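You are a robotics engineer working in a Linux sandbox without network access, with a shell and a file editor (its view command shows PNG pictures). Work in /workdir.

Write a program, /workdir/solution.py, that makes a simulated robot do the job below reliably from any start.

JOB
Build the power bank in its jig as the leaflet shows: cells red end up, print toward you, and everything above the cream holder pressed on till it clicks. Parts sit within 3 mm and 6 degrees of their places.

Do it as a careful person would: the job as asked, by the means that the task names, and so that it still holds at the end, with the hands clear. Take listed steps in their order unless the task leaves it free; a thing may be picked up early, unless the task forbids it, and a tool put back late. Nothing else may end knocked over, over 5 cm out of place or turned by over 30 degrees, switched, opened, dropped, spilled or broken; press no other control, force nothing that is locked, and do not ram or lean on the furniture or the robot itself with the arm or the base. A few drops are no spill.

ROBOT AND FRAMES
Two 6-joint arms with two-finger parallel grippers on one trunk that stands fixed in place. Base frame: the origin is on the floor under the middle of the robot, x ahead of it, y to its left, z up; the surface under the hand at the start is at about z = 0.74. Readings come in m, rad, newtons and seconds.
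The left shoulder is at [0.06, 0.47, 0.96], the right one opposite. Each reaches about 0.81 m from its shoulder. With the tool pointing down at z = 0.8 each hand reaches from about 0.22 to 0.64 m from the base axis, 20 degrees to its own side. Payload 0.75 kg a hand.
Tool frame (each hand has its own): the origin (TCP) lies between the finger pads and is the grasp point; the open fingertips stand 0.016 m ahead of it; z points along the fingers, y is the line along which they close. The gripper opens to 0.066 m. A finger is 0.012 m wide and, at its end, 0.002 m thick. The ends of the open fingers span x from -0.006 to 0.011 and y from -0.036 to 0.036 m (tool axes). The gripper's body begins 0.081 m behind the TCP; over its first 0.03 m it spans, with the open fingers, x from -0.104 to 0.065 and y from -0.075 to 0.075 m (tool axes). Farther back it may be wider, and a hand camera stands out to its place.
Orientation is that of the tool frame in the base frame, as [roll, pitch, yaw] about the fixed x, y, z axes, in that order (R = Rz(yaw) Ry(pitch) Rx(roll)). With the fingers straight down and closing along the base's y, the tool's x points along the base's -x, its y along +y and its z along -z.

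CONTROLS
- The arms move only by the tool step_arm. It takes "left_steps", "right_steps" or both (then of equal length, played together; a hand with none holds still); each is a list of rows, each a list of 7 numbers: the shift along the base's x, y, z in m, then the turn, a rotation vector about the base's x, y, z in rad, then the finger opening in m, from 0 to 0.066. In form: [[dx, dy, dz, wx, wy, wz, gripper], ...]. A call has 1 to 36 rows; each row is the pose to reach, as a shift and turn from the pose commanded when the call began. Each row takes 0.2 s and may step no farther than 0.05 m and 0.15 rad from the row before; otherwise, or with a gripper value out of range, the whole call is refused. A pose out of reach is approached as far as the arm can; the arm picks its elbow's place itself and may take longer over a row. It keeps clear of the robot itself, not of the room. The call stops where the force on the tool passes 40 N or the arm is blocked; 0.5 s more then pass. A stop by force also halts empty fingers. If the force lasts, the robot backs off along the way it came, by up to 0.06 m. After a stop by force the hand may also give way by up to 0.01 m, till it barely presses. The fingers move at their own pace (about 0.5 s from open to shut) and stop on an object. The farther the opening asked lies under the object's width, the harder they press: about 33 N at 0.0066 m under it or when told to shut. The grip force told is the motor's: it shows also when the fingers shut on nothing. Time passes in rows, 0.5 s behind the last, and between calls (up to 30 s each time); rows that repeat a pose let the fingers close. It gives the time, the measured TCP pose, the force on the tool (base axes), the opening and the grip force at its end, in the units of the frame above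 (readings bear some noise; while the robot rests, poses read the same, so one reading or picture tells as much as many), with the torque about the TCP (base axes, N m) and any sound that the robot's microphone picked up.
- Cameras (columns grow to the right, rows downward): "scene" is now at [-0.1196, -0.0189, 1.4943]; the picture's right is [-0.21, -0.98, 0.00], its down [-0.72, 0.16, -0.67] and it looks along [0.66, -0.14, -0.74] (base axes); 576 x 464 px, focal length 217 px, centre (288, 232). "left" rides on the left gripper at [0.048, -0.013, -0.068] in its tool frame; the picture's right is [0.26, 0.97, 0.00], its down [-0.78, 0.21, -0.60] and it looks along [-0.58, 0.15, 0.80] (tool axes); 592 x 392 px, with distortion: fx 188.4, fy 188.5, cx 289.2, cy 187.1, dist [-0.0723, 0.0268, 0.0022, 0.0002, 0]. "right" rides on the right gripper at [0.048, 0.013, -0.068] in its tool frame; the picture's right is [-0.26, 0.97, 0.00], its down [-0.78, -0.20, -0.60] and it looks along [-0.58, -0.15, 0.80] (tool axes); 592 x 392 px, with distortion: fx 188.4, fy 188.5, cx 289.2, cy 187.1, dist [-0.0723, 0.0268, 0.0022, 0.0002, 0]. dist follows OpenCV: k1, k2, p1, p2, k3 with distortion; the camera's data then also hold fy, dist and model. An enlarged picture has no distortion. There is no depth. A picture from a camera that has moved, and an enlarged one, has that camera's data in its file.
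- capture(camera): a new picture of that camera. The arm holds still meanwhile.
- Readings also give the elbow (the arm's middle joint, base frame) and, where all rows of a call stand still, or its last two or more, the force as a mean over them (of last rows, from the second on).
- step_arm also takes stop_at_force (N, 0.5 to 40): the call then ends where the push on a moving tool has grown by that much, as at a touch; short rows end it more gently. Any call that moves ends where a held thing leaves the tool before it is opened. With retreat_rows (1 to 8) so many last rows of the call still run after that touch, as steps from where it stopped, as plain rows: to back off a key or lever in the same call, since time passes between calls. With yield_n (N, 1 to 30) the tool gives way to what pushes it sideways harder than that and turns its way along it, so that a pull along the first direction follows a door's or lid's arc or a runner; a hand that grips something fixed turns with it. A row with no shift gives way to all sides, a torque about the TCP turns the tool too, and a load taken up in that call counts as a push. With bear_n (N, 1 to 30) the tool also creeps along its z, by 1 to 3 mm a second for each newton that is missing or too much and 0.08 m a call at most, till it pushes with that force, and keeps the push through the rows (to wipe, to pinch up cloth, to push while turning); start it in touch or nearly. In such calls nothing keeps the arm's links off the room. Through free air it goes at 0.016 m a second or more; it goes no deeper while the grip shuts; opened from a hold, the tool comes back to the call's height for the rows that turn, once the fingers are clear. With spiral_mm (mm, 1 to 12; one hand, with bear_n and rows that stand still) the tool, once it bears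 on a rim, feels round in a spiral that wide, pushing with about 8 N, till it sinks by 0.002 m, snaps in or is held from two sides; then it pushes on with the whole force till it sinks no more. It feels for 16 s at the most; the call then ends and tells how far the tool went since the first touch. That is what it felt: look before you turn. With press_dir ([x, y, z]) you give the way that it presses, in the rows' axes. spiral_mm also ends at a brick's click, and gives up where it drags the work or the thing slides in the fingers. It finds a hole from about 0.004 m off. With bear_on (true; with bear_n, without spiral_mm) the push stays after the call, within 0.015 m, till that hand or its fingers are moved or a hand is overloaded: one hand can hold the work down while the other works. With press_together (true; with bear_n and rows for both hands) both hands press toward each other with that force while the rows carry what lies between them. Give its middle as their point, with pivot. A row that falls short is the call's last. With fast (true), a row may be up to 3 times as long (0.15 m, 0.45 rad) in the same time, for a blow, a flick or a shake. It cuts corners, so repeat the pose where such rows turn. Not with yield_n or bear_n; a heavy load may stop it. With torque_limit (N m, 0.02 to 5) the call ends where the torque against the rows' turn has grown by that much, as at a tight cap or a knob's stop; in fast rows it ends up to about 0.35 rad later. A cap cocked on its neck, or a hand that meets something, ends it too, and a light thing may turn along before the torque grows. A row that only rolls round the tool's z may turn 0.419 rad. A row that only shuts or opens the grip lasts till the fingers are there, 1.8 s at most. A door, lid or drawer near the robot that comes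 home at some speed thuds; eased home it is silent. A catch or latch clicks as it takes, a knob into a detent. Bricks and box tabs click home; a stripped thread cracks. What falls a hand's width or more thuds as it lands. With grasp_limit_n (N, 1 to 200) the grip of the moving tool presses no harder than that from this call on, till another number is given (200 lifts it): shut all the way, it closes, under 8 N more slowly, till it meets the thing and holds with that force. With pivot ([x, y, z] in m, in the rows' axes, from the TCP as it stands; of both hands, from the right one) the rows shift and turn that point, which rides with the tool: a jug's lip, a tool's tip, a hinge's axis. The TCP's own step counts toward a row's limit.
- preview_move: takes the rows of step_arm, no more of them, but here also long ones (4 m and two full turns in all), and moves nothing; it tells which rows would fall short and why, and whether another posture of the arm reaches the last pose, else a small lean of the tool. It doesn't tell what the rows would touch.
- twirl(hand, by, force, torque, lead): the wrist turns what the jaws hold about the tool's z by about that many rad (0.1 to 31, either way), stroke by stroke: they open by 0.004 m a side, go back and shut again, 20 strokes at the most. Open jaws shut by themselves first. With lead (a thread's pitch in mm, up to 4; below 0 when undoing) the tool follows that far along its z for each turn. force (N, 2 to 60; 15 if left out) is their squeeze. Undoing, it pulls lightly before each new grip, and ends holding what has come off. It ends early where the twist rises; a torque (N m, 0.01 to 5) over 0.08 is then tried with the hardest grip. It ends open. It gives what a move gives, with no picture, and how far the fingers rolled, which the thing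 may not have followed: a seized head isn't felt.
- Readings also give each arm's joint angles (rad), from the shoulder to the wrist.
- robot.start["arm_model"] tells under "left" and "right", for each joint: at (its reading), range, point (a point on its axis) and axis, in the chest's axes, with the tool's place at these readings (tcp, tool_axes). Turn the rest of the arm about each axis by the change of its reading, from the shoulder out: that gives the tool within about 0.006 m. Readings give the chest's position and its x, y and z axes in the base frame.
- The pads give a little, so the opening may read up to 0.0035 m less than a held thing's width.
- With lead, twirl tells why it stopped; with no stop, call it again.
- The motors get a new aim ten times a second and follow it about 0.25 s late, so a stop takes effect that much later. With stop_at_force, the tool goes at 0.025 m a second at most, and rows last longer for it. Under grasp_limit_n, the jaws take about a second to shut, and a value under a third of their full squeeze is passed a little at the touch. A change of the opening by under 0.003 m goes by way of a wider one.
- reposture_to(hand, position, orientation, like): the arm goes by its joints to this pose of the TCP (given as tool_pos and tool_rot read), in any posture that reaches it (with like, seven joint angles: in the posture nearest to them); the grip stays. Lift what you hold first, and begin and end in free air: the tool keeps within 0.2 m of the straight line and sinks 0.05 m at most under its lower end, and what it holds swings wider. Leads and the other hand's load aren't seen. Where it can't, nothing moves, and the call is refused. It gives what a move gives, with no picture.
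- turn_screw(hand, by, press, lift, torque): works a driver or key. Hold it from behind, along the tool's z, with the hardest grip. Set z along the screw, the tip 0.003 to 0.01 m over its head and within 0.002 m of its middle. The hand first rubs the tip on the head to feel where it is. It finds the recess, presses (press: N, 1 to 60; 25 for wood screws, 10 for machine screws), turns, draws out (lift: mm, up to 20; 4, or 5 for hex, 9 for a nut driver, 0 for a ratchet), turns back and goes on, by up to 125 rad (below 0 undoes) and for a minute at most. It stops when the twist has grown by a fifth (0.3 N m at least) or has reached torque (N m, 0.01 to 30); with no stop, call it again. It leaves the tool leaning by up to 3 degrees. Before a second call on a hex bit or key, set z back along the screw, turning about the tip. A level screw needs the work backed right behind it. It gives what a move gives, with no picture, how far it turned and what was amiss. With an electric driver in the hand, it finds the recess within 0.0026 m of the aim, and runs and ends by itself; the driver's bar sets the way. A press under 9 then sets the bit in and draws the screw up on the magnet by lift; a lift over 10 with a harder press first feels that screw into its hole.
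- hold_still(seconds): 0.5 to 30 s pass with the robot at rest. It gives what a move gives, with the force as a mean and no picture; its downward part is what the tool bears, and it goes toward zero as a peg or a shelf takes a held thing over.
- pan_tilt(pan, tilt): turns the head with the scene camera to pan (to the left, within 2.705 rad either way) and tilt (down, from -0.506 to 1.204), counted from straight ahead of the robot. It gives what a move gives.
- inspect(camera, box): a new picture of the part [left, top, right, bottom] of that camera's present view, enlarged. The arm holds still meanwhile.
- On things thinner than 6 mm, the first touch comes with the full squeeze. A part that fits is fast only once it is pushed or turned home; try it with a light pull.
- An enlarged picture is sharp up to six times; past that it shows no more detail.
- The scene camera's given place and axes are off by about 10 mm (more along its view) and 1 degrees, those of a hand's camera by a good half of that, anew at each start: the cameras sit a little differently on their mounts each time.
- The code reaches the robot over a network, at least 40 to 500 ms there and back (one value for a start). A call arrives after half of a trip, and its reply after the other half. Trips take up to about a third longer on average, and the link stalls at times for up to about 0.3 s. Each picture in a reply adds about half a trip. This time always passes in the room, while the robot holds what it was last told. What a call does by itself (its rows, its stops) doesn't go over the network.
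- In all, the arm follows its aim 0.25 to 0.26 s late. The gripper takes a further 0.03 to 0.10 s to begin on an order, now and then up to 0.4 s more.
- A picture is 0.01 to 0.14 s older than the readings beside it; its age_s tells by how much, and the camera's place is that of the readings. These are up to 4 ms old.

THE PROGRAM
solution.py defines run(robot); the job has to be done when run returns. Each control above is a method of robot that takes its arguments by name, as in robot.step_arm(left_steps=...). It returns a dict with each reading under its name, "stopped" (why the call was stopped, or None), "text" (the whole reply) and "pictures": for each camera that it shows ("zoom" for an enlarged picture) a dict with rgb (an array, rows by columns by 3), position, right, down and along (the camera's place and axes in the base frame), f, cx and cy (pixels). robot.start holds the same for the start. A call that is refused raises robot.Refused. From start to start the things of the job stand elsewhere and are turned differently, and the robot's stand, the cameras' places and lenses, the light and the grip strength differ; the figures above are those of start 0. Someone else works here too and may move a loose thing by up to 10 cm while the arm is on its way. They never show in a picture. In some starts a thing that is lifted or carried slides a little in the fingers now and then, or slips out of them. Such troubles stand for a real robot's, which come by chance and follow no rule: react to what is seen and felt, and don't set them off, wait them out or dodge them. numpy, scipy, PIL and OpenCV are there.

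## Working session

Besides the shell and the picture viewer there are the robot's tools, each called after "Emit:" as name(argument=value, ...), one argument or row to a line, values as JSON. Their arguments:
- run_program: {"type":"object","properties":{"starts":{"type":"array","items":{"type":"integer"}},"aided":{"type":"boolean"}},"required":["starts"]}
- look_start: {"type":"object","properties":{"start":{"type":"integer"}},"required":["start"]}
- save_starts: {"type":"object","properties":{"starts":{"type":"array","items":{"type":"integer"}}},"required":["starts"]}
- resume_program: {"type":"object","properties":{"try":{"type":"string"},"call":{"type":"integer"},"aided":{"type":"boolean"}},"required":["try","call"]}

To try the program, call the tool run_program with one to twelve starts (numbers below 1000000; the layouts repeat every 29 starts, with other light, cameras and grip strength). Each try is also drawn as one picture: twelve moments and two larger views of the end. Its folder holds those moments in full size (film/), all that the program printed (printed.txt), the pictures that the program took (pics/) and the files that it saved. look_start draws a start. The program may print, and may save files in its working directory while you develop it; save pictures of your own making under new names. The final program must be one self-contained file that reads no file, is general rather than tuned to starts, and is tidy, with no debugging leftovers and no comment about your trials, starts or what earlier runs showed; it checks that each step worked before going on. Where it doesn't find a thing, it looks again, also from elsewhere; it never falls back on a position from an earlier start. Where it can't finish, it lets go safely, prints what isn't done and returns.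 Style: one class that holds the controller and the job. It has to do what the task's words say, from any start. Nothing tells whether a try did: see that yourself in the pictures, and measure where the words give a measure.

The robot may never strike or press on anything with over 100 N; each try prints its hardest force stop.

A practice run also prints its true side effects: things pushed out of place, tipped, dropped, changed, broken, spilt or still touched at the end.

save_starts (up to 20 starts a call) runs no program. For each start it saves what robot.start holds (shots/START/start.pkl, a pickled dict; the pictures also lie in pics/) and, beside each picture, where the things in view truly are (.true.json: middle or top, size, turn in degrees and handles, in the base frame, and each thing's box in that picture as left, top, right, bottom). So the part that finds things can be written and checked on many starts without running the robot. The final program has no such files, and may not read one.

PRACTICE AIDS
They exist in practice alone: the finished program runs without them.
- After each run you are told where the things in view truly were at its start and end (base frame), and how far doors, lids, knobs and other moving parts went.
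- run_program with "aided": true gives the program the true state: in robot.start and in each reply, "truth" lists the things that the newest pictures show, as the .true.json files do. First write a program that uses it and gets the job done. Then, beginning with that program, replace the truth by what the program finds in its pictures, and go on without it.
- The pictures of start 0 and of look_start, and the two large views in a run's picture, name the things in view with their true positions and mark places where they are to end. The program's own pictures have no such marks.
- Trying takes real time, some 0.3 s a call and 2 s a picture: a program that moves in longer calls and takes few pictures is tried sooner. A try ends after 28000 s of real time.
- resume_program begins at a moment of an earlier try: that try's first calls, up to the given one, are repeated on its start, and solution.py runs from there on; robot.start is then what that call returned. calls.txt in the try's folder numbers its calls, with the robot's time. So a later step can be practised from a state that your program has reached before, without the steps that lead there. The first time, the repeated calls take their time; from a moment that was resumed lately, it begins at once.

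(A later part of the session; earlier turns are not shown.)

```bash
cd /workdir/src; cat h_handle.py
```

```text
    # ------------------------------------------------------------ handling parts

    def come_to(self, arm, *tools):
        """Travels to the first of some tool poses, in the posture that serves best for all of them."""
        joints = self.postures(arm, tools[0])
        costs = self.reach_costs(arm, *tools) + 0.1 * np.nan_to_num(np.abs(joints - arm.joints).sum(1))
        if not np.isfinite(costs.min()):
            raise Snag("out of the %s arm's reach" % arm.name)
        self.travel(arm, joints[costs.argmin()])

    def clear_above(self, arm, tool, joints, least=0.0):
        """The lowest pose straight over a tool pose at which the hand and its load are clear of all things."""
        tools = shifted(tool, np.outer(np.arange(least, 0.125, 0.005), Z))
        joints = self.posture_near(arm, tools, joints)
        reached = np.minimum.accumulate(leeway(joints)) > 0.05
        return tools[np.where(reached, np.minimum(self.arm_gaps(arm, np.nan_to_num(joints), self.obstacles()), 0.018), -1).argmax()]

    def come_over(self, arm, *tools):
        """Like come_to, but the last stretch between other things leads straight down."""
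        above = self.clear_above(arm, tools[0], self.postures(arm, tools[0])[self.reach_costs(arm, *tools).argmin()])
        self.come_to(arm, above, *tools)
        if above[2, 3] > tools[0][2, 3]:
            self.glide(arm, tools[0], 6 * MM)

    def rise(self, arm, least):
        self.glide(arm, self.clear_above(arm, self.tool(arm), arm.joints, least))

    def find_in_hand(self, arm, twist=0.0):
        """Measures how the held thing sits between the fingers, which may have failed to twist it."""
        thing, tool = arm.held, self.tool(arm)
        cover = turned(spread([1.5 * MM, 0.4 * MM, 1.5 * MM], [0.05, 0.06, 0.03]), tool[:3, :3]) + spread(0.01 * twist, 0.7 * twist * Z)
        cover = about(cover, thing.pose, carry(tool, PAD))
        pic = self.look_at(arm, thing)
        found = locate(thing.part.shape, thing.pose, pic, cover)
        self.trace("in hand", found, thing.pose, tool)  #D
        if found.match > 0.4:
            self.put(thing, found.pose)
            self.face(thing, pic)
        return found

    def grasp(self, arm, thing, pick, doubt):
        """Comes up to a thing, takes aim by the hand's camera and closes the fingers on it."""
        body, back = thing.part.shape, pose(at=-RUN_IN * Z)
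        grasp, width, opening = pick.aim, pick.width, pick.opening
        self.grip(arm, opening)
        self.come_to(arm, thing.pose @ grasp @ back, thing.pose @ grasp, shifted(thing.pose @ grasp, LIFT * Z))
        anchor, cover = thing.pose, about(doubt, thing.pose, carry(thing.pose, thing.part.middle))
        found = locate(body, anchor, self.look_at(arm, thing), cover, 3000)
        self.trace("far", found, anchor)  #D
        if found.match < 0.5:
            raise Snag("the %s is not where it was" % thing.part.name)
        self.put(thing, found.pose)
        near = pose(at=-0.016 * Z)
        self.glide(arm, thing.pose @ grasp @ near)
        found = locate(body, thing.pose, self.look_at(arm, thing), found.cover + spread(0.3 * MM, 0.005))
        self.trace("near", found, thing.pose)  #D
        self.put(thing, found.pose)
        self.settle(arm, thing.pose @ grasp @ near, 1.8 * MM, tries=2)
        self.glide(arm, thing.pose @ grasp, 4 * MM)
        self.settle(arm, thing.pose @ grasp, 1.4 * MM)
        self.trace("at", None, thing.pose @ grasp, self.tool(arm))  #D
        self.grip(arm, 0)
        print("   opening %.1f for %.1f" % (arm.opening / MM, width / MM))  #D
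        if not width - max(4.5 * MM, 0.1 * width) < arm.opening < max(width + 2.5 * MM, opening - 2 * SPARES[2]):
            self.let_go(arm, opening)
            raise Snag("the fingers missed the %s" % thing.part.name)
        tool, aimed = self.tool(arm), thing.pose @ grasp
        centred = shifted(aimed @ inverse(pick.grasp), tool[:3, 1] * (tool[:3, 1] @ (tool[:3, 3] - aimed[:3, 3])))
        arm.held, arm.grasp, arm.grip_width = thing, inverse(centred) @ tool, width

    def let_go(self, arm, opening, away=RUN_IN):
        """Opens the fingers and draws them back."""
        tool, arm.held = self.tool(arm), None
        self.relax(arm, opening)
        self.glide(arm, tool @ pose(at=-away * Z))

    def pick_up(self, thing, pick):
        self.park(self.other(pick.arm))
        self.grasp(pick.arm, thing, pick, spread(2.5 * MM, 0.04))
        self.rise(pick.arm, LIFT)
        self.find_in_hand(pick.arm, np.linalg.norm(offset(pick.aim, pick.grasp)[3:]))

    def set_down(self, arm, goal):
        thing, tool = arm.held, goal @ arm.grasp
        self.come_to(arm, shifted(tool, 0.025 * Z), tool)
        self.glide(arm, shifted(tool, 5 * MM * Z))
        self.settle(arm, shifted(tool, 5 * MM * Z), 2.5 * MM, tries=2)
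        self.glide(arm, shifted(tool, -3 * MM * Z), 2 * MM, learn=False)
        self.trace("down", None, goal, thing.pose)  #D
        at = shifted(goal, (thing.pose[:3, 3] - goal[:3, 3]) * [1, 1, 0])
        self.let_go(arm, arm.grip_width + 2 * SPARES[2])
        thing.pose = at

    def rest(self, arm, aside=False):
        """Sets the held thing down in the safest way that there is."""
        part, solids = arm.held.part, self.obstacles()
        for attitudes in (part.rests, part.attitudes):
            for spot in (self.free_spot(part, each) for each in ((arm, None) if aside else (None, arm))):
                goals, costs = self.rest_costs(arm, self.resting_places(part, spot, attitudes), solids)
                if np.isfinite(costs.min()):
                    return self.set_down(arm, goals[costs.argmin()])
        raise Snag("there is no place to set down the %s" % part.name)

    def rake(self, thing, stroke):
        """Draws a thing nearer with the shut fingertips."""
        arm = stroke.arm
        self.park(self.other(arm))
        self.grip(arm, 0)
        self.come_over(arm, shifted(stroke.first, 0.025 * Z), stroke.first)
        found = locate(thing.part.shape, thing.pose, self.look_at(arm, thing), spread(2.5 * MM, 0.03))
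        step = carry(found.pose, thing.part.middle) - carry(thing.pose, thing.part.middle)
        self.trace("rake", found, thing.pose)  #D
        self.forget(thing)
        self.glide(arm, shifted(stroke.first, step), 4 * MM)
        self.settle(arm, shifted(stroke.first, step), 1.5 * MM)
        self.glide(arm, shifted(stroke.last, step), 4 * MM, learn=False)
        self.glide(arm, shifted(self.tool(arm), 0.04 * Z))

    def make_way(self, thing, seat, cost):
        """Sets aside a loose thing that makes another one hard to take or to seat; tells whether there was one."""
        ends = np.array([thing.pose[:3, 3], seat[:3, 3]])
        reaches = [(np.linalg.norm(each.pose[:3, 3] - ends, axis=1).min() - 2 * each.part.size.max(), each) for each in self.loose() if each is not thing]
        for _, blocker in sorted((pair for pair in reaches if pair[0] < 0.04), key=lambda pair: pair[0])[:4]:
            self.forget(blocker)
            eased = self.best_pick(thing, self.chart(thing, seat).values).cost
            self.things.append(blocker)
            if eased < cost - 10:
                part, solids = blocker.part, self.obstacles(blocker)
                values = [self.pick_table(arm, part, self.resting_places(part, self.free_spot(part, arm)), solids)[0].min((0, 1)) for arm in self.arms]
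                pick = self.best_pick(blocker, values + part.costs)
                print("  blocker", part.name, "%.1f -> %.1f, %.1f" % (cost, eased, pick.cost))  #D
                if pick.cost < cost - eased:
                    self.pick_up(blocker, pick)
                    self.rest(pick.arm, aside=True)
                    return True
        return False

    def hand_over(self, giver, pick):
        thing, taker = giver.held, self.other(giver)
        tool = pick.goal @ giver.grasp
        self.come_to(giver, tool, tool @ pose(at=-RUN_IN * Z))
        self.relax(giver)
        self.find_in_hand(giver)
        self.grasp(taker, thing, pick, spread(2.5 * MM, 0.03))
        giver.held = None
        self.let_go(giver, giver.grip_width + 2 * SPARES[1], 0.06)
        self.find_in_hand(taker)
        self.park(giver)

    def fetch(self, thing, seat):
        """Gets a thing into a hand in such a way that it can be seated; tells the hand and the pose to aim for."""
        chart = self.chart(thing, seat)
        print("  chart", chart.values.min(1).round(1))  #D
        for _ in range(8):
            arm = next((arm for arm in self.arms if arm.held), None)
            if arm is None:
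                pick = self.best_pick(thing, chart.values)
                print("  pick", round(pick.cost, 1), *([pick.arm.name, carry(pick.grasp, PAD) * 1e3, pick.width] if pick.cost < 1e9 else []))  #D
                if pick.cost > AWKWARD and self.make_way(thing, seat, pick.cost):
                    chart = self.chart(thing, seat)
                    continue
                stroke = self.best_rake(thing) if pick.cost > chart.values.min() + AWKWARD else Record(cost=np.inf)
                if stroke.cost < pick.cost - AWKWARD:
                    self.rake(thing, stroke)
                    raise Snag("the %s lay too far off and has been drawn nearer" % thing.part.name)
                if not np.isfinite(pick.cost):
                    raise Snag("there is no way to take the %s" % thing.part.name)
                self.pick_up(thing, pick)
                continue
            move = self.best_move(arm, chart)
            print("  move", arm.name, move.action, round(move.cost, 1))  #D
            if move.action == "seat":
                return arm, move.goal
            if move.action == "rest":
                self.set_down(arm, move.goal)
            else:
                self.hand_over(arm, move)
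        raise Snag("the %s does not get into a fit grasp" % thing.part.name)

    # ------------------------------------------------------------ seating parts

    def stack(self, but=None):
        return joined((BASE, EYE), *[(thing.part.shape, thing.pose) for thing in self.things if thing.seated and thing is not but])

    def watch(self, arm, target):
        """Sets a free hand's camera to look at a place on the jig from the side."""
        solids = self.obstacles(arm=arm)
        joints = np.vstack([self.vantages(arm, target, distance, (55 * DEG, 75 * DEG)) for distance in (0.17, 0.21, 0.26)])
        eyes = (self.tool(arm, joints) @ arm.eye)[:, :3, 3]
        upright = (self.tool(arm, joints) @ arm.eye)[:, 2, 1]
        costs = 20 * np.linalg.norm(eyes - target, axis=1) + 0.15 * np.abs(joints - arm.joints).sum(1) + upright + 2 * unit(eyes - target)[:, 0] * -arm.signs[0]
        joints = joints[np.argsort(costs)[:80]]
        free = self.arm_gaps(arm, joints, solids) > 0.014
        if free.any():
            self.travel(arm, joints[free.argmax()])
            self.relax(arm)

    def register(self, arm, thing, seat):
        """A picture of a thing at its seat, by which the arm's frame is also set right against the stack."""
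        frame = np.vstack([carry(seat, thing.part.points), seat[:3, 3] + 0.035 * np.array([X, -X, Y, -Y])])
        pic = self.look_at(arm, thing, frame)
        hiders, pic.blockers = pic.blockers, placed(*pic.hands, (thing.part.shape, thing.pose)).planes
        cover = about(spread(1.2 * MM, 0.005), EYE, seat[:3, 3])
        found = locate(self.stack(thing), EYE, pic, cover)
        self.trace("stack " + arm.name, found, EYE, None, seat[:3, 3])  #D
        if found.match > 0.4:
            arm.base, pic.pose, cover = inverse(found.pose) @ arm.base, inverse(found.pose) @ pic.pose, found.cover
            if arm.held:
                thing.pose = inverse(found.pose) @ thing.pose
        pic.blockers, pic.cover = hiders, cover + about(spread(0.1 * MM, 0.001), EYE, seat[:3, 3])
        return pic

    def measure(self, arms, thing, seat, cover):
        """Measures a thing against the stack with the hands' cameras; tells how well the best picture matches."""
        best = 0
        for arm in arms:
            pic = self.register(arm, thing, seat)
            found = locate(thing.part.shape, thing.pose, pic, cover)
            self.trace("  thing", found, thing.pose)  #D
            best = max(best, found.match)
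            if found.match > 0.45:
                self.put(thing, found.pose)
                cover = found.cover
        return best

    @staticmethod
    def bearings(arm):
        """The level directions outward from an arm to the jig, and across."""
        outward = unit(-arm.base[:3, 3] * [1, 1, 0])
        return np.array([outward, np.cross(Z, outward)])

    def tool_over(self, arm, goal, height, aside=(0, 0), sloping=1.0):
        """The tool's pose that has the held thing so high over its goal, and aside along the arm's bearings."""
        return nudged(goal, np.r_[aside @ self.bearings(arm) + height * Z, sloping * self.slope(arm, arm.held.part)]) @ arm.grasp

    def foot(self, arm, goal):
        """How far aside of its goal and how high over it the held thing is."""
        step = arm.held.pose[:3, 3] - goal[:3, 3]
        return self.bearings(arm) @ step, step[2]

    def clicked(self, thing):
        return bool(thing.part.presses) and not self.owed

    def slide(self, arm, goal, entry, floor, aside):
        """Lands the held thing short of an opening, far corner first, and slides it outward till it drops in.

        Tells whether it went in, and the places that it swept."""
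        thing = arm.held
        ready = self.tool_over(arm, goal, entry + 5 * MM, aside - [SHORT, 0])
        self.glide(arm, ready, 4 * MM)
        miss = self.settle(arm, ready, [0.8 * MM, 0.8 * MM, 3 * MM], inverse(arm.grasp)[:3, 3], 3, thing.part.size.max())
        before = self.foot(arm, goal)
        tools = [self.tool_over(arm, goal, entry - down * MM, [aside[0] - short * SHORT, before[0][1]], sloping) for down, short, sloping in STROKE]
        reply = self.follow(arm, self.posture_near(arm, np.array(tools), arm.joints), learn=False)
        at, height = self.foot(arm, goal)
        print("   peck", self.robot.n, (aside * 1e3).round(1), round(miss, 1), (np.r_[before] * 1e3).round(1), (np.r_[at, height] * 1e3).round(1), (offset(goal, thing.pose)[3:] * 1e3).round(), reply[arm.name + "_force"])  #D
        if floor < height < entry - 2.5 * MM and not self.clicked(thing):
            reply = self.glide(arm, self.tool_over(arm, goal, floor or -1.5 * MM, at / 2, 0), 2.5 * MM, learn=False)
            height = self.foot(arm, goal)[1]
            print("   sunk", (np.r_[self.foot(arm, goal)] * 1e3).round(1), (offset(goal, arm.held.pose)[3:] * 1e3).round(), reply[arm.name + "_force"])  #D
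        if self.clicked(thing) or height < min(max(floor + 4 * MM, entry - 7 * MM), max(entry - 2.5 * MM, floor)):
            return True, None
        self.glide(arm, self.tool_over(arm, goal, entry + 9 * MM, at), 5 * MM, learn=False)
        return False, np.linspace(before[0], at, 7)

    def jab(self, arm, goal, entry, floor, aside):
        """Lands the held thing right on a tight opening and bears down on it; tells the same as slide."""
        thing, foot = arm.held, inverse(arm.grasp)[:3, 3]
        way_down = arm.base[:3, :3] @ jacobian(arm.joints, foot)[:3, 1]
        ready = shifted(self.tool_over(arm, goal, entry, aside), way_down / way_down[2] * 3.5 * MM)
        self.glide(arm, ready, 4 * MM)
        miss = self.settle(arm, ready, [0.45 * MM, 0.45 * MM, 2.5 * MM], foot, 5, thing.part.size.max())
        before = self.foot(arm, goal)
        for _ in range(2):
            if self.foot(arm, goal)[1] > entry + 1.2 * MM:
                self.dip(arm, self.foot(arm, goal)[1] - entry + 1.5 * MM)
        landed, touching, give = self.foot(arm, goal), arm.aim, self.give(arm, foot)
        print("   jab", self.robot.n, (aside * 1e3).round(1), round(miss, 1), (np.r_[before] * 1e3).round(1), (np.r_[landed] * 1e3).round(1), (offset(goal, thing.pose)[3:] * 1e3).round())  #D
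        for force in (4, 7, 10, 14):
            reply = self.play(arm, [touching + give * (force - less) for less in (3, 2, 1, 0)])
            at, height = self.foot(arm, goal)
            print("    F", force, (np.r_[at, height] * 1e3).round(1), (offset(goal, thing.pose)[3:] * 1e3).round(), reply[arm.name + "_force"])  #D
            entered = self.clicked(thing) or height < entry - 1.8 * MM
            if self.clicked(thing) or entered and height < floor or not entered and force > 4:
                break
        if not entered:
            self.relax(arm)
            self.dip(arm, -5 * MM)
        return entered, np.linspace(landed[0], at, 3)

    def enter(self, arm, goal, seat, entry, floor):
        """Leads the held thing past a rim and down to a height, trying the likeliest places first."""
        thing, tight = arm.held, arm.held.part is PLUG
        spots = np.mgrid[-4:4.1:0.25, -3:3.1:0.25].reshape(2, -1).T * MM
        chances = 1 / (1 + np.square(spots / MM).sum(1)) ** 2
        viewers = [arm]
        for attempt in range(12):
            if attempt == (0 if tight else 3):
                self.watch(self.other(arm), seat[:3, 3] + (entry + 0.01) * Z)
                viewers.append(self.other(arm))
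            if attempt in (0, 1, 3, 6, 9):
                self.measure(viewers, thing, seat, about(spread(0.8 * MM, 0.015), thing.pose, carry(self.tool(arm), PAD)))
            entered, tried = (self.jab if tight else self.slide)(arm, goal, entry, floor, spots[chances.argmax()])
            if entered:
                return
            chances *= 1 - 0.7 * np.exp(-np.square((spots - tried[:, None]) / (0.8 * MM)).sum(2).min(0))
        raise Snag("the %s does not enter its seat" % thing.part.name)

    def insert(self, arm, goal, seat):
        """Leads the held thing into its seat as far as there is room for the fingers, and lets it go."""
        part, opening = arm.held.part, arm.grip_width + 2 * SPARES[0]
        heights = np.linspace(0, part.release, 9)
        gaps = hand_gaps(np.array([self.tool_over(arm, goal, height, sloping=0) for height in heights]), opening, self.obstacles())
        lowest = heights[np.argmax(gaps > min(0.5 * MM, gaps.max() - 0.1 * MM))]
        print("   lowest", lowest, (gaps * 1e3).round(1))  #D
        self.come_over(arm, self.tool_over(arm, goal, part.entries[0] + HOVER), self.tool_over(arm, goal, part.release / 2, sloping=0))
        for entry, floor in zip(part.entries, [*part.entries[1:] + HOVER, lowest]):
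            self.enter(arm, goal, seat, entry, floor)
        self.let_go(arm, arm.opening + 3.3 * MM if gaps.max() < MM else opening, 0.03)

    def press(self, arm, point, least, most):
        """Presses down on a point with the shut fingertips, ever harder, till no click is owed or the force is at its most."""
        tilt, way, roll = np.mgrid[25:66:8, -40:41:10, 0:360:90].reshape(3, -1) * DEG
        tools, tips = fingertip_poses(point, way + np.arctan2(*(point - arm.base[:3, 3])[1::-1]), tilt, roll)
        costs = self.reach_costs(arm, shifted(tools, 0.015 * Z), shifted(tools, -4 * MM * Z)).min(-1) + 2 * tilt + 0.3 * (1 - np.cos(roll))
        costs += gap_cost(hand_gaps(shifted(tools, 4 * MM * Z), 0, self.obstacles(arm=arm)))
        if not np.isfinite(costs.min()):
            return
        tool, tip = tools[costs.argmin()], tips[costs.argmin()]
        self.rise(arm, 0.015)
        self.grip(arm, 0)
        self.come_to(arm, shifted(tool, 0.015 * Z), tool)
        self.glide(arm, shifted(tool, 5 * MM * Z), 4 * MM)
        self.settle(arm, shifted(tool, 5 * MM * Z), [MM, MM, 2.5 * MM], tip)
        self.glide(arm, shifted(tool, -4 * MM * Z), 3 * MM, learn=False)
        print("   press tilt %.0f roll %.0f touch" % (tilt[costs.argmin()] / DEG, roll[costs.argmin()] / DEG), ((carry(self.tool(arm), tip) - point) * 1e3).round(1))  #D
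        touching, give = arm.aim, self.give(arm, tip)
        for force in range(3, max(least, most) + 1, 3):
            if self.owed or force <= least:
                reply = self.play(arm, [touching + give * (force - 1.5), touching + give * force])
                print("    F", force, ((carry(self.tool(arm), tip) - point) * 1e3).round(1), reply[arm.name + "_force"])  #D
        self.play(arm, np.linspace(arm.aim, touching, 4)[1:])
        self.glide(arm, shifted(self.tool(arm), 0.02 * Z), learn=False)

    @staticmethod
    def seat_near(thing, seat):
        """The seat, turned as the thing is."""
        like = seat @ thing.part.turns
        return like[np.linalg.norm(offset(like, thing.pose)[:, 3:], axis=1).argmin()]

    def inspect_seat(self, arm, thing, seat):
        """Makes sure that a thing that was let go lies in its seat, and tells how high over it."""
        part, seat = thing.part, self.seat_near(thing, seat)
        guess = shifted(seat, np.clip(thing.pose[2, 3] - seat[2, 3], 0, 0.006) / 2 * Z * (not self.clicked(thing)))
        for viewer in (arm, self.other(arm)):
            if viewer is not arm:
                self.watch(viewer, carry(seat, part.middle))
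            thing.pose = guess
            match = self.measure((viewer,), thing, seat, spread([0.7 * MM, 0.7 * MM, 3 * MM], 0.03))
            step = offset(seat, thing.pose)
            print("   seated %.2f" % match, (step * 1e3).round(1))  #D
            if match > 0.45 and np.linalg.norm(step[:2]) < 2.5 * MM and step[2] < part.release + 1.5 * MM and np.linalg.norm(step[3:5]) < 8 * DEG or self.clicked(thing):
                return step[2]
        raise Snag("the %s is not in its seat" % part.name)
```

```bash
cd /workdir/src; cat i_survey.py j_job.py; cat ../dev/x9.py; cat build.py; cat ../dev/go.sh
```

```text
    # ------------------------------------------------------------ finding the parts

    def balance(self, pic):
        """Learns a camera's colour cast from the mat in a picture."""
        points = np.insert(np.mgrid[-0.39:0.39:0.01, -0.2:0.1:0.01].reshape(2, -1).T, 2, 0, axis=1)
        pixels = project(pic, points)[0]
        seen = in_view(pic, pixels)
        seen[seen] = ~hidden(points[seen], pic.pose[:3, 3], np.vstack([pic.blockers, placed((FIXTURES, EYE)).planes]))
        if seen.any():
            self.mat_colours[pic.name] = np.vstack([self.mat_colours.get(pic.name, np.zeros((0, 3))), lookup(pic.smooth, pixels[seen])])

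    def explain(self, pic, but=None):
        """Tells a picture what is known to be in it, but for one thing."""
        known = self.lying(but) + [(BASE, EYE)]
        pic.gain = np.float32(MAT_COLOUR / np.median(self.mat_colours.get(pic.name, [MAT_COLOUR]), axis=0))
        pic.blockers = np.vstack([placed(*pic.hands, *known).planes, placed((FIXTURES, EYE)).planes])
        pic.cover = about(spread(1.5 * MM, 0.003), EYE, -0.1 * Y)
        pic.expected[:] = 0
        expect(pic, MAT, EYE)
        pic.expected |= np.uint16(2) * (cv2.erode(pic.expected, np.ones((13, 13))) == 0)
        for body, m in known + [(FIXTURES, EYE)]:
            expect(pic, body, m)
        for body, m in pic.hands + [(WALLS, EYE), (PLATFORM, self.room)]:
            expect(pic, body, m, True)
        return pic

    def overview(self):
        """Pictures of the whole table from the scene camera."""
        for arm in self.arms:
            self.park(arm)
        return [self.look(None, box_corners((self.midline + x, -0.13, 0.01), (0.2, 0.27, 0.02))) for x in (-0.34, 0, 0.34)]

    def peer(self, points, facing=Z, but=None, sights=None):
        """A near picture of some points, if may be from the side that they face, by a hand that stays high over the table."""
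        middle, options = points.mean(0), []
        hiders, solids = placed(*self.lying(but), (BASE, EYE)).planes, self.obstacles()
        nearest = max(0.19, 1.1 * np.ptp(points, axis=0).max())
        for arm in self.arms:
            joints = np.vstack([self.vantages(arm, middle, nearest + more, (0, 65 * DEG), 700) for more in (0, 0.04, 0.09, 0.16)])
            tools = self.tool(arm, joints)
            eyes = (tools @ arm.eye)[:, :3, 3]
            costs = 12 * np.linalg.norm(eyes - middle, axis=1) - 5 * unit(eyes - middle) @ facing + 0.2 * np.abs(joints - arm.joints).sum(1)
            best = cheapest(np.where(carry(tools, SKIN[::4, :3])[..., 2].min(1) > 0.105, costs, np.inf), 60)
            best = best[self.arm_gaps(arm, joints[best], solids) > 0.015] if len(best) else best
            options += [(costs[i] + 6 * hidden(points if sights is None else sights, eyes[i], hiders).mean(), arm, joints[i]) for i in best]
        if not options:
            raise Snag("no camera gets near enough")
        _, arm, joints = min(options, key=lambda option: option[0])
        self.park(self.other(arm))
        self.travel(arm, joints)
        return self.look(arm, points)

    def loose(self, part=None):
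        return [thing for thing in self.things if not thing.seated and part in (None, thing.part)]

    def missing(self):
        return [part for part in PARTS if sum(thing.part is part for thing in self.things) < len(part.seats)]

    def forget(self, thing):
        self.things = [each for each in self.things if each is not thing]

    def recognise(self, pics, more=()):
        """Looks in some pictures for the missing parts, with more pictures to bear them out.

        It adds those that it is sure of to the things, and tells the doubtful ones, the likeliest first."""
        grids, doubts, views = [], [], [self.explain(pic) for pic in (*pics, *more)]
        for pic in pics:
            pixels = np.moveaxis(np.mgrid[1:pic.size[1] - 1:2, 1:pic.size[0] - 1:2][::-1], 0, -1).astype(float)
            spots = ray_to_level(pic, pixels, 0.01)
            near = ((spots[..., :2] > AREA[0]) & (spots[..., :2] < AREA[1])).all(-1)
            grids.append(Record(pic=pic, pixels=pixels, spots=spots, near=near, like=likeness(pic.smooth[1:-1:2, 1:-1:2] * pic.gain)))
        for colour in ("slate", "cream", "teal", "red", "green", "black", "orange", "white"):
            kinds, tried = [part for part in PARTS if part.colour == colour], []
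            size = min(part.size.max() for part in kinds)
            least = np.inf if len(kinds) > 1 else 1.25
            while len(tried) < 3 + 4 * (least == np.inf) and any(part.colour == colour for part in self.missing()):
                strength, first, pixel, spot = max((blob(grid, colour, size, tried) for grid in grids), key=lambda seed: seed[0])
                if strength < 0.07:
                    break
                seeing = [first] + [pic for pic in views if pic is not first and in_view(pic, project(pic, spot)[0], -20)][:2]
                found = max((identify(part, seeing, pixel) for part in kinds), key=lambda each: each.score)
                print("    ", first.name, colour, "%.2f" % strength, (spot * 1e3).round(), "%.2f" % found.score, found.part.name if found.score else "")  #D
                if found.score < least:
                    tried.append(spot)
                    doubts.append(found)
                    continue
                self.things.append(found)
                for pic in views:
                    expect(pic, found.part.shape, found.pose)
                    pic.blockers = np.vstack([pic.blockers, placed((found.part.shape, found.pose)).planes])
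        return sorted((doubt for doubt in doubts if doubt.score > 0.5), key=lambda doubt: -doubt.score)

    def scrutinise(self, guess, scene):
        """What a guess turns out to be from near by, and the picture that shows it."""
        part, middle = guess.part, carry(guess.pose, guess.part.middle)
        pic = self.peer(box_corners(middle, part.size.max() / 2 + np.array([0.02, 0.02, 0])), unit(Z - 0.5 * unit(middle * [1, 1, 0] + 0.6 * Y)), guess)
        views = [self.explain(each, guess) for each in [pic] + scene if in_view(each, project(each, middle)[0], 10)][:2]
        options = [identify(kind, views, project(views[0], middle)[0]) for kind in PARTS if kind.colour == part.colour and views]
        return max([judge(part, guess.pose, views, spread(3 * MM, 0.06))] + options, key=lambda each: each.score), pic

    def clear_up(self, doubts, scene):
        """Takes a near look at doubtful things while parts of their colour are missing."""
        for guess in doubts:
            if any(part.colour == guess.part.colour for part in self.missing()) and self.is_vacant(guess):
                found = self.scrutinise(guess, scene)[0]
                print("   doubt", guess.part.name, "%.2f" % guess.score, (guess.pose[:3, 3] * 1e3).round(), found.part.name, "%.2f" % found.score)  #D
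                if found.score > (1.1 if found.part.colour == "white" else 0.85) and self.is_vacant(found):
                    self.things.append(found)

    def is_vacant(self, guess):
        """Whether no known thing lies where a guess has its middle."""
        return distances(carry(guess.pose, guess.part.middle), placed(*self.lying())) > 0.3 * min(guess.part.size.min(), 0.02)

    def check_things(self, pics):
        """Forgets the loose things that the pictures no longer show where they were."""
        for thing in self.loose():
            middle = carry(thing.pose, thing.part.middle)
            views = [self.explain(pic, thing) for pic in pics if in_view(pic, project(pic, middle)[0], 10)][:1]
            check = judge(thing.part, thing.pose, views, spread(MM, 0.02))
            if check.seen > 0.4 and check.score < 0.6:
                print("   gone", thing.part.name, "%.2f" % check.score)  #D
                self.forget(thing)

    def search_for(self, part, scene):
        """Goes over the table with the hands' cameras till a part is found, first where the scene camera does not see."""
        spots = np.insert(np.mgrid[-0.52:0.53:0.02, -0.38:0.15:0.02].reshape(2, -1).T, 2, 0.005, axis=1)
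        solids = placed(*self.lying(), (BASE, EYE), (FIXTURES, EYE))
        spots = spots[distances(spots, solids) > 2 * MM]
        wanted = 1.0 + 20 * hidden(spots, scene[0].pose[:3, 3], np.vstack([solids.planes, scene[0].blockers]))
        near = np.abs(spots[:, None] - spots).max(2) < 0.105
        for _ in range(30):
            if self.loose(part) or not wanted.any():
                break
            best = ((near @ wanted) * (wanted > 0)).argmax()
            group = near[best] & (wanted >= wanted[near[best]].max())
            try:
                pic = self.peer(np.vstack([spots[group] + side * 0.02 for side in (-X - Y, X + Y)]), sights=spots[group])
                self.clear_up([guess for guess in self.recognise([pic], scene) if guess.part.colour == part.colour], scene)
                wanted[in_view(pic, project(pic, spots)[0], 10) & ~hidden(spots, pic.pose[:3, 3], pic.blockers) & near[best]] = 0
            except Snag:
                wanted[group] = 0
            wanted[best] = 0
            wanted[group] //= 4

    def survey(self, part):
        """Brings the knowledge of the loose things up to date, and searches hard for a part that is needed now."""
        for looks_left in (2, 1, 0):
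            scene = self.overview()
            self.check_things(scene)
            if not looks_left or not self.missing() or len(self.things) >= self.most_found and self.loose(part):
                break
            self.clear_up(self.recognise(scene), scene)
        self.search_for(part, scene)
        self.most_found = len(self.things)
        return scene

    def examine(self, thing, scene):
        """Makes sure from near by how a thing lies."""
        part, middle = thing.part, carry(thing.pose, thing.part.middle)
        found, pic = self.scrutinise(thing, scene)
        print("   examined", part.name, "%.2f" % found.score, (offset(thing.pose, found.pose) * 1e3).round(1), "tilt %.0f" % (np.arccos(found.pose[2, 2]) / DEG))  #D
        if found.score < 0.75 or found.part is not part:
            self.forget(thing)
            raise Snag("the %s is not where it was" % part.name)
        thing.pose, thing.cover, thing.faced = found.pose, found.cover, False
        self.face(thing, pic)
        if part is SHELL:
            for m in sorted((thing.pose, thing.pose @ HALF_TURN), key=lambda m: m[:3, 1] @ unit(middle - self.arms[int(middle[0] < self.midline)].base[:3, 3]), reverse=True):
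                if not thing.faced:
                    self.face(thing, self.explain(self.peer(carry(m, box_corners((0, -0.038, 0.05), (0.04, 0, 0.025))), -m[:3, 1], thing), thing))

    def face(self, thing, pic):
        """Tells a thing's pose from its twin that has the same outline, if the picture shows which is which."""
        right = faces_right(thing.part, thing.pose, pic) if thing.part.twin is not None and not thing.faced else None
        if right is not None:
            thing.faced = True
            self.put(thing, thing.pose if right else thing.pose @ thing.part.twin)
    # ------------------------------------------------------------ the job

    def secure(self, arm, thing, seat):
        """Makes sure that a thing lies in its seat, and presses it home till it clicks; also any that came loose."""
        self.inspect_seat(arm, thing, seat)
        for most in (12, 18, 24):
            earlier = [each for each in self.things[::-1] if each.seated and self.popped]
            for each in [thing] + earlier:
                for point in each.part.presses:
                    if self.owed:
                        self.press(arm, carry(each.pose, np.array(point) * MM), each.part.firm, most)
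                        self.inspect_seat(arm, thing, seat)
        if self.owed:
            self.faults.append("no click was heard from the " + thing.part.name)
        thing.pose, thing.seated = self.seat_near(thing, seat), True

    def mount(self, part, seat):
        """Finds a part, brings it to its seat and makes it fast there."""
        scene = self.survey(part)
        things = self.loose(part)
        if not things:
            raise Snag("no %s is to be seen" % part.name)
        if len(things) > 1:
            chart = self.chart(things[0], seat)
            things.sort(key=lambda thing: self.best_pick(thing, chart.values).cost + 2 * thing.mishaps)
        thing = things[0]
        self.examine(thing, scene)
        arm, goal = self.fetch(thing, seat)
        thing.mishaps += 1
        self.insert(arm, goal, seat)
        self.secure(arm, thing, seat)

    def free_hands(self):
        """Sets down what a hand still holds."""
        for arm in sorted(self.arms, key=lambda arm: arm.held is not None):
            for _ in range(3):
                try:
                    self.rise(arm, 0.02)
                    if arm.held:
                        self.rest(arm)
                    self.park(arm)
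                    break
                except Snag as snag:
                    print("Snag: %s." % snag)

    def steps(self):
        """The parts and their seats in the leaflet's order; those far from the nearer arm come first, the middle plug last."""
        shoulder = min((arm.home[:3, 3] for arm in self.arms), key=np.linalg.norm)
        steps = [(part, seat) for part in PARTS for seat in sorted(part.seats, key=lambda seat: -np.linalg.norm(seat[:3, 3] - shoulder))]
        return steps[:-2] + steps[:-3:-1]

    def step(self, part, seat):
        self.owed, self.popped = int(bool(part.presses)), False
        for _ in range(TRIES):
            try:
                self.mount(part, seat)
                return True
            except Snag as snag:
                print("Snag: %s." % snag)
                self.free_hands()
            finally:
                for arm in self.arms:
                    arm.base = arm.home
        return False
START = int(os.getcwd().split('start')[-1]) if 'start' in os.getcwd() else -1
def exp(job):
    skip = PLAN.get(START, SKIP)
    job.prepare()
    report, failed = [], 0
    for part, seat in job.steps():
        if part.name in skip: continue
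        n = job.robot.n
        print('==', part.name, (seat[:3, 3] * 1e3).round(), 'call', n, 'real %.0f' % (time.time() - job.robot.t0))
        ok = job.step(part, seat)
        report.append('%s%s:%d' % (part.name, '' if ok else '-FAILED', job.robot.n - n))
        failed += not ok
        if failed > 1 or job.robot.n > LIMIT: break
    tell(' '.join(report), job.faults)
    for arm in job.arms: job.park(arm)
    job.look(None, box_corners((0, 0, .05), (.08, .05, .06)))
def run(robot): develop(robot, exp)
import sys,glob
def source(extra=()):
    out=''
    for f in sorted(glob.glob('/workdir/src/[a-z]_*.py'))+list(extra):
        t=open(f).read().rstrip('\n')+'\n'
        out+=('' if not out else '\n' if t.startswith('    ') else '\n\n')+t
    return out
if __name__=='__main__':
    open('/workdir/solution.py','w').write(source(sys.argv[1:]))
#!/bin/bash
# go.sh exp.py 'python lines'
cd /workdir/src; echo "$2" > /tmp/params.py; python3 build.py ../dev/rec.py ../dev/hand0.py ../dev/$1 /tmp/params.py; cd ..; python3 -c "import solution"; date
```

```bash
cd /workdir/dev; cat rec.py hand0.py; cat ed.py vw.py tr.py tp.py lk.py z.py ideal.py; nproc; free -g
```

```text
# ---- development recorder (never part of the final file)
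import pickle, time, traceback, os, copy
np.set_printoptions(linewidth=220, suppress=True, precision=3)
import builtins
LOG = []
def print(*a, **k):
    with open('log.txt', 'a') as f: builtins.print(*a, **k, file=f)
def tell(*a):
    print(*a); builtins.print(*a)
KIND = {p.name: p for p in PARTS}
class Recorder:
    def __init__(s, robot):
        s.r = robot; s.start = robot.start; s.Refused = robot.Refused; s.log = []; s.n = 0; s.npic = 0; s.job = None; s.t0 = time.time(); s.views = []
    def __getattr__(s, name):
        def f(**kw):
            try: r = getattr(s.r, name)(**kw)
            except s.Refused as e:
                s.log.append(dict(call=name, kw=kw, n=s.n, refused=str(e))); print('REFUSED', name, str(e)[:40 if name == 'reposture_to' else 200]); raise
            s.n += 1
            e = {k: v for k, v in r.items() if k != 'pictures'}; e.update(call=name, kw=kw, n=s.n); s.log.append(e); s.last = r
            for k in r:
                if 'sound' in k or 'heard' in k: print('  SOUND', s.n, k, r[k])
            if r.get('stopped'): print('  STOPPED', s.n, r['stopped'])
            return r
        return f
def save_view(job, pic, arm):
    n = job.robot.n
    cv2.imwrite('v%04d.png' % n, pic.rgb[..., ::-1])
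    job.robot.views.append(dict(n=n, f=pic.f, centre=pic.centre, pose=pic.pose.copy(), blockers=pic.blockers, arm=arm.name if arm else None,
        tools={a.name: job.tool(a) for a in job.arms}, openings={a.name: a.opening for a in job.arms}))
    pic.n = n
def checkpoint(job, name=None):
    state = {k: v for k, v in job.__dict__.items() if k != 'robot'}
    for t in job.things: t.part = t.part.name
    pickle.dump(state, open('state_%04d.pkl' % job.robot.n, 'wb'))
    for t in job.things: t.part = KIND[t.part]
    if name != 'quiet': print('checkpoint', job.robot.n, name or '', 'real %.0f s' % (time.time() - job.robot.t0))
def restore(job, path):
    job.__dict__.update(pickle.load(open(path, 'rb'))); job.robot.n = int(path[-8:-4])
    for t in job.things: t.part = KIND[t.part]
    job.note(job.robot.start)
class Dev(PowerBankBuilder):
    def trace(self, tag, found, before, frame=None, at=None):
        after = frame if found is None else found.pose
        step = offset(before, after)
        if at is not None:
            step[:3] = carry(after, at) - at
        if found is None:
            step[:3] = carry(after, PAD) - carry(before, PAD)
        elif frame is not None:
            step = (step.reshape(2, 3) @ frame[:3, :3]).ravel()
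        print("   %d %s" % (self.robot.n, tag), "" if found is None else "%.2f/%d" % (found.match, found.seen), (step[:3] * 1e3).round(1), (step[3:] * 1e3).round(),
              "" if found is None else "sd %s %s" % ((np.sqrt(np.diag(found.cover))[:3] * 1e3).round(1), (np.sqrt(np.diag(found.cover))[3:] * 1e3).round()))
    def look(self, arm, points=None):
        pic = super().look(arm, points); save_view(self, pic, arm); checkpoint(self, 'quiet'); return pic
def develop(robot, f, cls=None):
    R = Recorder(robot); job = (cls or Dev)(R)
    try: f(job)
    except Exception as e: tell('EXC', repr(e)[:300], ' <- '.join('%s:%d' % (fr.name, fr.lineno) for fr in traceback.extract_tb(e.__traceback__)[::-1][:8]))
    finally: pickle.dump((R.log, R.views), open('log.pkl', 'wb')); tell('calls', R.n, 'pics', len(R.views), 'real %.0f s' % (time.time() - R.t0), 'cpu %.0f' % time.process_time())
def tl(az, tilt, roll=0):
    """tool rotation: z tilted from straight down toward azimuth az (station frame); roll 0 = camera on the inner side"""
    return turn(Z * az * DEG) @ turn(Y * (180 - tilt) * DEG) @ turn(Z * roll * DEG)
def at_pad(rot, p): return pose(rot, np.array(p) * MM - rot @ PAD)
def goto(job, arm, T):
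    S = job.postures(arm, T); S = S[leeway(S) > 0.02]
    if not len(S): raise Snag('no ik %s' % T[:3, 3])
    job.swing(arm, S[np.abs(S - arm.joints).sum(1).argmin()])
def miss(job, arm, T): return ((carry(job.tool(arm), PAD) - carry(T, PAD)) * 1e3).round(2), (offset(T, job.tool(arm))[3:] * 1e3).round(0)
def new_thing(part, m): return Record(part=part, pose=m, mishaps=0, seated=False)
def rough0(job):
    def at(part, x, y, z, yaw, rest=UPRIGHT):
        m = pose(turn(Z * np.pi / 2), (-0.065, -0.6225, -0.748)) @ pose(turn(Z * yaw * DEG), (x, y, z)) @ rest
        return new_thing(part, m @ pose(at=-part.middle))
    T = [at(CELL, *c, 0) for c in ((.448,.295,.7805),(.448,.243,.7805),(.448,.191,.7805),(.374,.163,.7725),(.546,.315,.7805),(.513,.243,.7805),(.513,.191,.7805),(.513,.139,.7805))]
    T += [at(HOLDER,.653,.305,.762,123), at(RAIL,.599,.088,.7605,-146), at(RAIL,.41,.046,.754,97,ON_FRONT), at(BOARD,.5,.022,.7605,-90), at(DISPLAY,.501,-.138,.756,88),
          at(SHELL,.594,-.244,.792,44), at(LID,.376,-.318,.755,83), at(BUTTON,.453,-.2,.755,0), at(PLUG,.575,-.335,.758,0), at(PLUG,.535,.07,.758,0), at(PLUG,.33,-.17,.7445,0,ON_FRONT)]
    return T
import os
os.chdir('/workdir/src')
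def sub(f,a,b,n=1):
    s=open(f).read(); assert s.count(a)>=1,(f,a); open(f,'w').write(s.replace(a,b) if n==0 else s.replace(a,b,n))
def between(f,a,b,new):
    s=open(f).read(); i=s.index(a); j=s.index(b,i+1) if b else len(s); open(f,'w').write(s[:i]+new+s[j:])
from sol import *
import pickle
from tile import tile
np.set_printoptions(linewidth=220,suppress=True,precision=2)
KIND={p.name:p for p in PARTS}
def load(run):
    L,V=pickle.load(open('/workdir/runs/%s/log.pkl'%run,'rb')); return L,{v['n']:dict(v,run=run) for v in V}
def view(v):
    rgb=cv2.imread('/workdir/runs/%s/v%04d.png'%(v['run'],v['n']))[...,::-1]; m=v['pose']
    p=picture(dict(rgb=rgb,f=v['f'],cx=v['centre'][0],cy=v['centre'][1],right=m[:3,0],down=m[:3,1],along=m[:3,2],position=m[:3,3])); p.blockers=v['blockers']; return p
def draw(pic,*bodies,gamma=1.0,scale=1):
    im=(255*(pic.rgb[...,::-1]/255.)**gamma).astype(np.uint8); im=cv2.resize(im,None,fx=scale,fy=scale,interpolation=cv2.INTER_CUBIC)
    cols=[(0,255,255),(255,0,255),(0,255,0),(255,255,0),(0,128,255)]
    for k,(b,m) in enumerate(bodies):
        o=outline(b,m,pic)
        for p,n in zip(o.pixels,o.normals):
            t=np.array([n[1],-n[0]])*1.5; p=(p+.5)*scale-.5
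            cv2.line(im,tuple(((p-t)*16).astype(int)),tuple(((p+t)*16).astype(int)),cols[k%5],1,cv2.LINE_AA,4)
    return im
def job_from(path):
    job=PowerBankBuilder.__new__(PowerBankBuilder); job.__dict__.update(pickle.load(open('/workdir/runs/'+path,'rb')))
    for t in job.things: t.part=KIND[t.part]
    return job
def full_view(run,V,n):
    """a stored picture as look() gave it, and the job at that time"""
    job=job_from('%s/state_%04d.pkl'%(run,n)); p=view(V[n]); arm=next((a for a in job.arms if a.name==V[n]['arm']),None)
    p.hands=[b for a in job.arms for b in job.arm_solids(a)[:1 if a is arm else 3]]; p.name=V[n]['arm'] or 'scene'; p.n=n
    return p,job
"""tr.py run name n0 n1 : truth of things named so (mm, X = -y - 65, Y = x - 622.5, z-748)"""
import pickle,sys,numpy as np
L,V=pickle.load(open('/workdir/runs/%s/log.pkl'%sys.argv[1],'rb'))
last=None
for e in L:
    if int(sys.argv[3])<=e['n']<=int(sys.argv[4]) and 'truth' in e:
        s=' | '.join('%g %g %g y%g t%g'%(round(-t['centre'][1]*1e3-65),round(t['centre'][0]*1e3-623),round(t['centre'][2]*1e3-748),t['yaw'],t['tilt']) for t in e['truth'] if any(k in t['name'] for k in sys.argv[2].split(',')))
        if s!=last: print(e['n'],e['call'][:7],s)
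        last=s
"""tp.py run arm n0 n1 : read PAD position (station-like axes, mm), opening, joints, force per call"""
import pickle,sys,numpy as np
from scipy.spatial.transform import Rotation
np.set_printoptions(linewidth=220,suppress=True,precision=3)
L,V=pickle.load(open('/workdir/runs/%s/log.pkl'%sys.argv[1],'rb')); a=sys.argv[2]
for e in L:
    if int(sys.argv[3])<=e['n']<=int(sys.argv[4]) and a+'_tool_pos' in e:
        R=Rotation.from_euler('xyz',e[a+'_tool_rot']).as_matrix(); p=(np.array(e[a+'_tool_pos'])+R@[.0022,0,.016])*1e3
        rows=e['kw'].get(a+'_steps'); f=e[a+'_force']
        print(e['n'],e['call'][:7],np.array([-p[1]-65,p[0]-622.5,p[2]-748]).round(1),'w%.1f'%(e[a+'_gripper_width']*1e3),np.array(e[a+'_joint angles'])[[0,1,3,4,5,6]],'F',[-f[1],f[0],f[2]],'' if not rows else '%d rows %s'%(len(rows),(np.array([-rows[-1][1],rows[-1][0],rows[-1][2]])*1e3).round(1)),e.get('heard') or '')
"""lk.py run cols scale n n n : views with the believed things drawn in"""
from vw import *
import os
run,cols,sc=sys.argv[1],int(sys.argv[2]),float(sys.argv[3]); L,V=load(run); ims=[]; ns=sorted(V)
for a in sys.argv[4:]:
    plain=a.endswith('p'); n=int(a.rstrip('p')); n=min(ns,key=lambda k:abs(k-n)); p=view(V[n]); nxt=[k for k in ns if k>n]
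    job=job_from('%s/state_%04d.pkl'%(run,n))
    im=draw(p,*([] if plain else [(t.part.shape,t.pose) for t in job.things]),gamma=.75,scale=sc); cv2.putText(im,'%d %s'%(n,V[n]['arm']),(4,16),0,.55,(0,255,255),1); ims.append(im)
tile(ims,cols,'/workdir/pics/a.png')
import cv2,sys,numpy as np
from tile import tile
ims=[]
for a in sys.argv[3:]:
    run,n,*b=a.split(':'); im=cv2.imread('/workdir/runs/%s/v%04d.png'%(run,int(n)))
    if b:
        x,y,r=map(int,b[0].split(',')); im=im[max(y-r*2//3,0):y+r*2//3,max(x-r,0):x+r]
    s=int(sys.argv[2])/im.shape[1]; im=cv2.resize(im,None,fx=s,fy=s,interpolation=cv2.INTER_CUBIC); im=(255*(im/255.)**.7).astype(np.uint8)
    cv2.putText(im,a,(4,16),0,.5,(0,255,255),1); ims.append(im)
tile(ims,int(sys.argv[1]),'/workdir/pics/a.png')
"""ideal.py [-v] starts... : the planner on surveyed layouts with a perfect robot"""
from sv import *
import _sol, time, traceback, os, builtins
VERB='-v' in sys.argv
if not VERB: _sol.print=lambda *a,**k:None
def layout(s):
    runs=[r for r in ('029_start%d'%s,'028_start%d'%s) if os.path.exists('/workdir/runs/'+r)]
    job=job_from(runs[0]+'/final.pkl'); S=to_station(runs[0])
    if s==3: job.things=[t for t in job.things if np.linalg.norm(t.pose[:2,3]-[.312,-.087])>.02]+[mk(PLUG,257,112,-8,20)]
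    if s==11: job.things.append(mk(PLUG,205,-115,0,40))
    for t in job.things:
        if t.part is CELL and t.pose[2,2]<-.9: t.pose=pose(at=np.r_[t.pose[:2,3],0])
    for o in truths(runs[0]):
        part=KIND[NAMES[o['name']]]; c=carry(S,np.array(o['centre']))
        if not any(t.part is part and np.linalg.norm(carry(t.pose,part.middle)-c)<.02 for t in job.things):
            R=turn(Z*(o['yaw']+90)*DEG)@turn(X*o['tilt']*DEG); job.things.append(Record(part=part,pose=pose(R,c-R@part.middle),mishaps=0,seated=False,faced=True))
    for t in job.things:
        t.faced=True
        if t.part is SHELL and t.pose[2,2]>.999: t.pose=shifted(t.pose,Z*((ground(carry(t.pose,t.part.points))-carry(t.pose,t.part.points)[:,2]).max()))
    return job
def mk(part,x,y,z,yaw): return Record(part=part,pose=pose(turn(Z*yaw*DEG),np.array([x,y,z])*MM),mishaps=0,seated=False,faced=True)
_sol.locate=lambda body,start,pic,cover,tries=0: Record(pose=start,seems=start,match=1.0,seen=99,cover=cover)
class Bot:
    n=0
    class Refused(Exception): pass
class Ideal(PowerBankBuilder):
    def lead(self,arm,joints,ways): return np.zeros(6)
    def trace(self,*a): pass
    def moved(self,arm,j):
        self.robot.n+=1; arm.joints=arm.aim=np.array(j)
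        if arm.held:
            arm.held.pose=self.tool(arm)@inverse(arm.grasp)
        return {'stopped':None,arm.name+'_force':0}
    def play(self,arm,aims,width=None):
        if width is not None: arm.width=width; arm.opening=max(width,self.pending if width==0 else 0)
        return self.moved(arm,aims[-1])
    def swing(self,arm,joints,splits=2): self.moved(arm,joints)
    def look(self,arm,points=None):
        self.robot.n+=1; return Record(hands=[],pose=EYE,blockers=None)
    def face(self,*a): pass
    def survey(self,part):
        for a in self.arms: self.park(a)
        self.robot.n+=3; return []
    def examine(self,thing,scene): self.robot.n+=4
    def grasp(self,arm,thing,pick,*a):
        self.pending=pick.width; self.acts.append(('T' if self.other(arm).held else 'P')+arm.name[0]+('' if thing.part is self.now else '('+thing.part.name+')')+('%.0f'%pick.cost if pick.cost>12 else '')+('~%.0f'%(np.linalg.norm(offset(pick.aim,pick.grasp)[3:])/DEG) if not np.allclose(pick.aim,pick.grasp) else ''))
        try: return super().grasp(arm,thing,pick,*a)
        finally: self.pending=0
    def set_down(self,arm,goal,*a):
        self.acts.append('R'+('' if arm.held.part is self.now else '('+arm.held.part.name+')')); return super().set_down(arm,goal,*a)
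    def insert(self,arm,goal,seat):
        c=self.seat_costs(arm,arm.held.part,seat,arm.grasp[None],np.array([arm.grip_width]),self.obstacles())[1].min()
        self.acts.append('I%.0f'%c); thing=arm.held; super().insert(arm,goal,seat); thing.pose=seat
    def rake(self,thing,stroke):
        self.acts.append('RAKE%s%.0f'%(stroke.arm.name[0],stroke.cost)); super().rake(thing,stroke)
        a,b=carry(stroke.first,PAD),carry(stroke.last,PAD); c=carry(thing.pose,thing.part.middle); d=(b-a)*(1-.015/np.linalg.norm(b-a)); h=a+.015*unit(b-a)
        if thing.part.size[0]>.05 and np.linalg.norm((h-c)[:2])>.015:
            tail=c-unit((h-c)*[1,1,0])*.03; ang=np.arctan2(*(h+d-tail)[1::-1])-np.arctan2(*(h-tail)[1::-1]); R=turn(Z*ang)
            thing.pose=shifted(pose(R,h-R@h),d)@thing.pose
        else: thing.pose=shifted(thing.pose,d)
        self.things.append(thing)
    def press(self,*a):
        super().press(*a[:2],0,3); self.owed=0
    def inspect_seat(self,*a): self.robot.n+=1; return 0
def evaluate(s,only=None):
    job=layout(s); job.__class__=Ideal; job.robot=Bot(); job.owed=0; job.popped=False; job.faults=[]; job.pending=0; out=[]; t0=time.time()
    for part,seat in job.steps():
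        job.acts=[]; job.now=part; job.owed=int(bool(part.presses))
        if only and part.name not in only: ok=False
        else:
            if VERB: print('==',part.name)
            n=len(out); 
            for _ in range(3):
                try: job.mount(part,seat); ok=True; break
                except Snag as e:
                    ok=False
                    if 'drawn' not in str(e): job.acts.append('!!%s!!'%e); break
            out.append(part.name[:2]+':'+''.join(a+',' for a in job.acts)[:-1])
        if not ok:
            t=next((a.held for a in job.arms if a.held),None) or min(job.loose(part),key=lambda t:-t.pose[0,3])
            for a in job.arms: a.held=None; job.moved(a,PARKED); a.base=a.home
            t.pose=seat; t.seated=True
    print(s,'calls',job.robot.n,'cpu %.0f'%(time.time()-t0),' '.join(out),flush=True)
if __name__=='__main__':
    only=[a for a in sys.argv[1:] if a in KIND]
    for s in [int(a) for a in sys.argv[1:] if a.isdigit()] or range(19): evaluate(s,only)
2
               total        used        free      shared  buff/cache   available
Mem:               3           0           3           0           0           3
Swap:              0           0           0
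```

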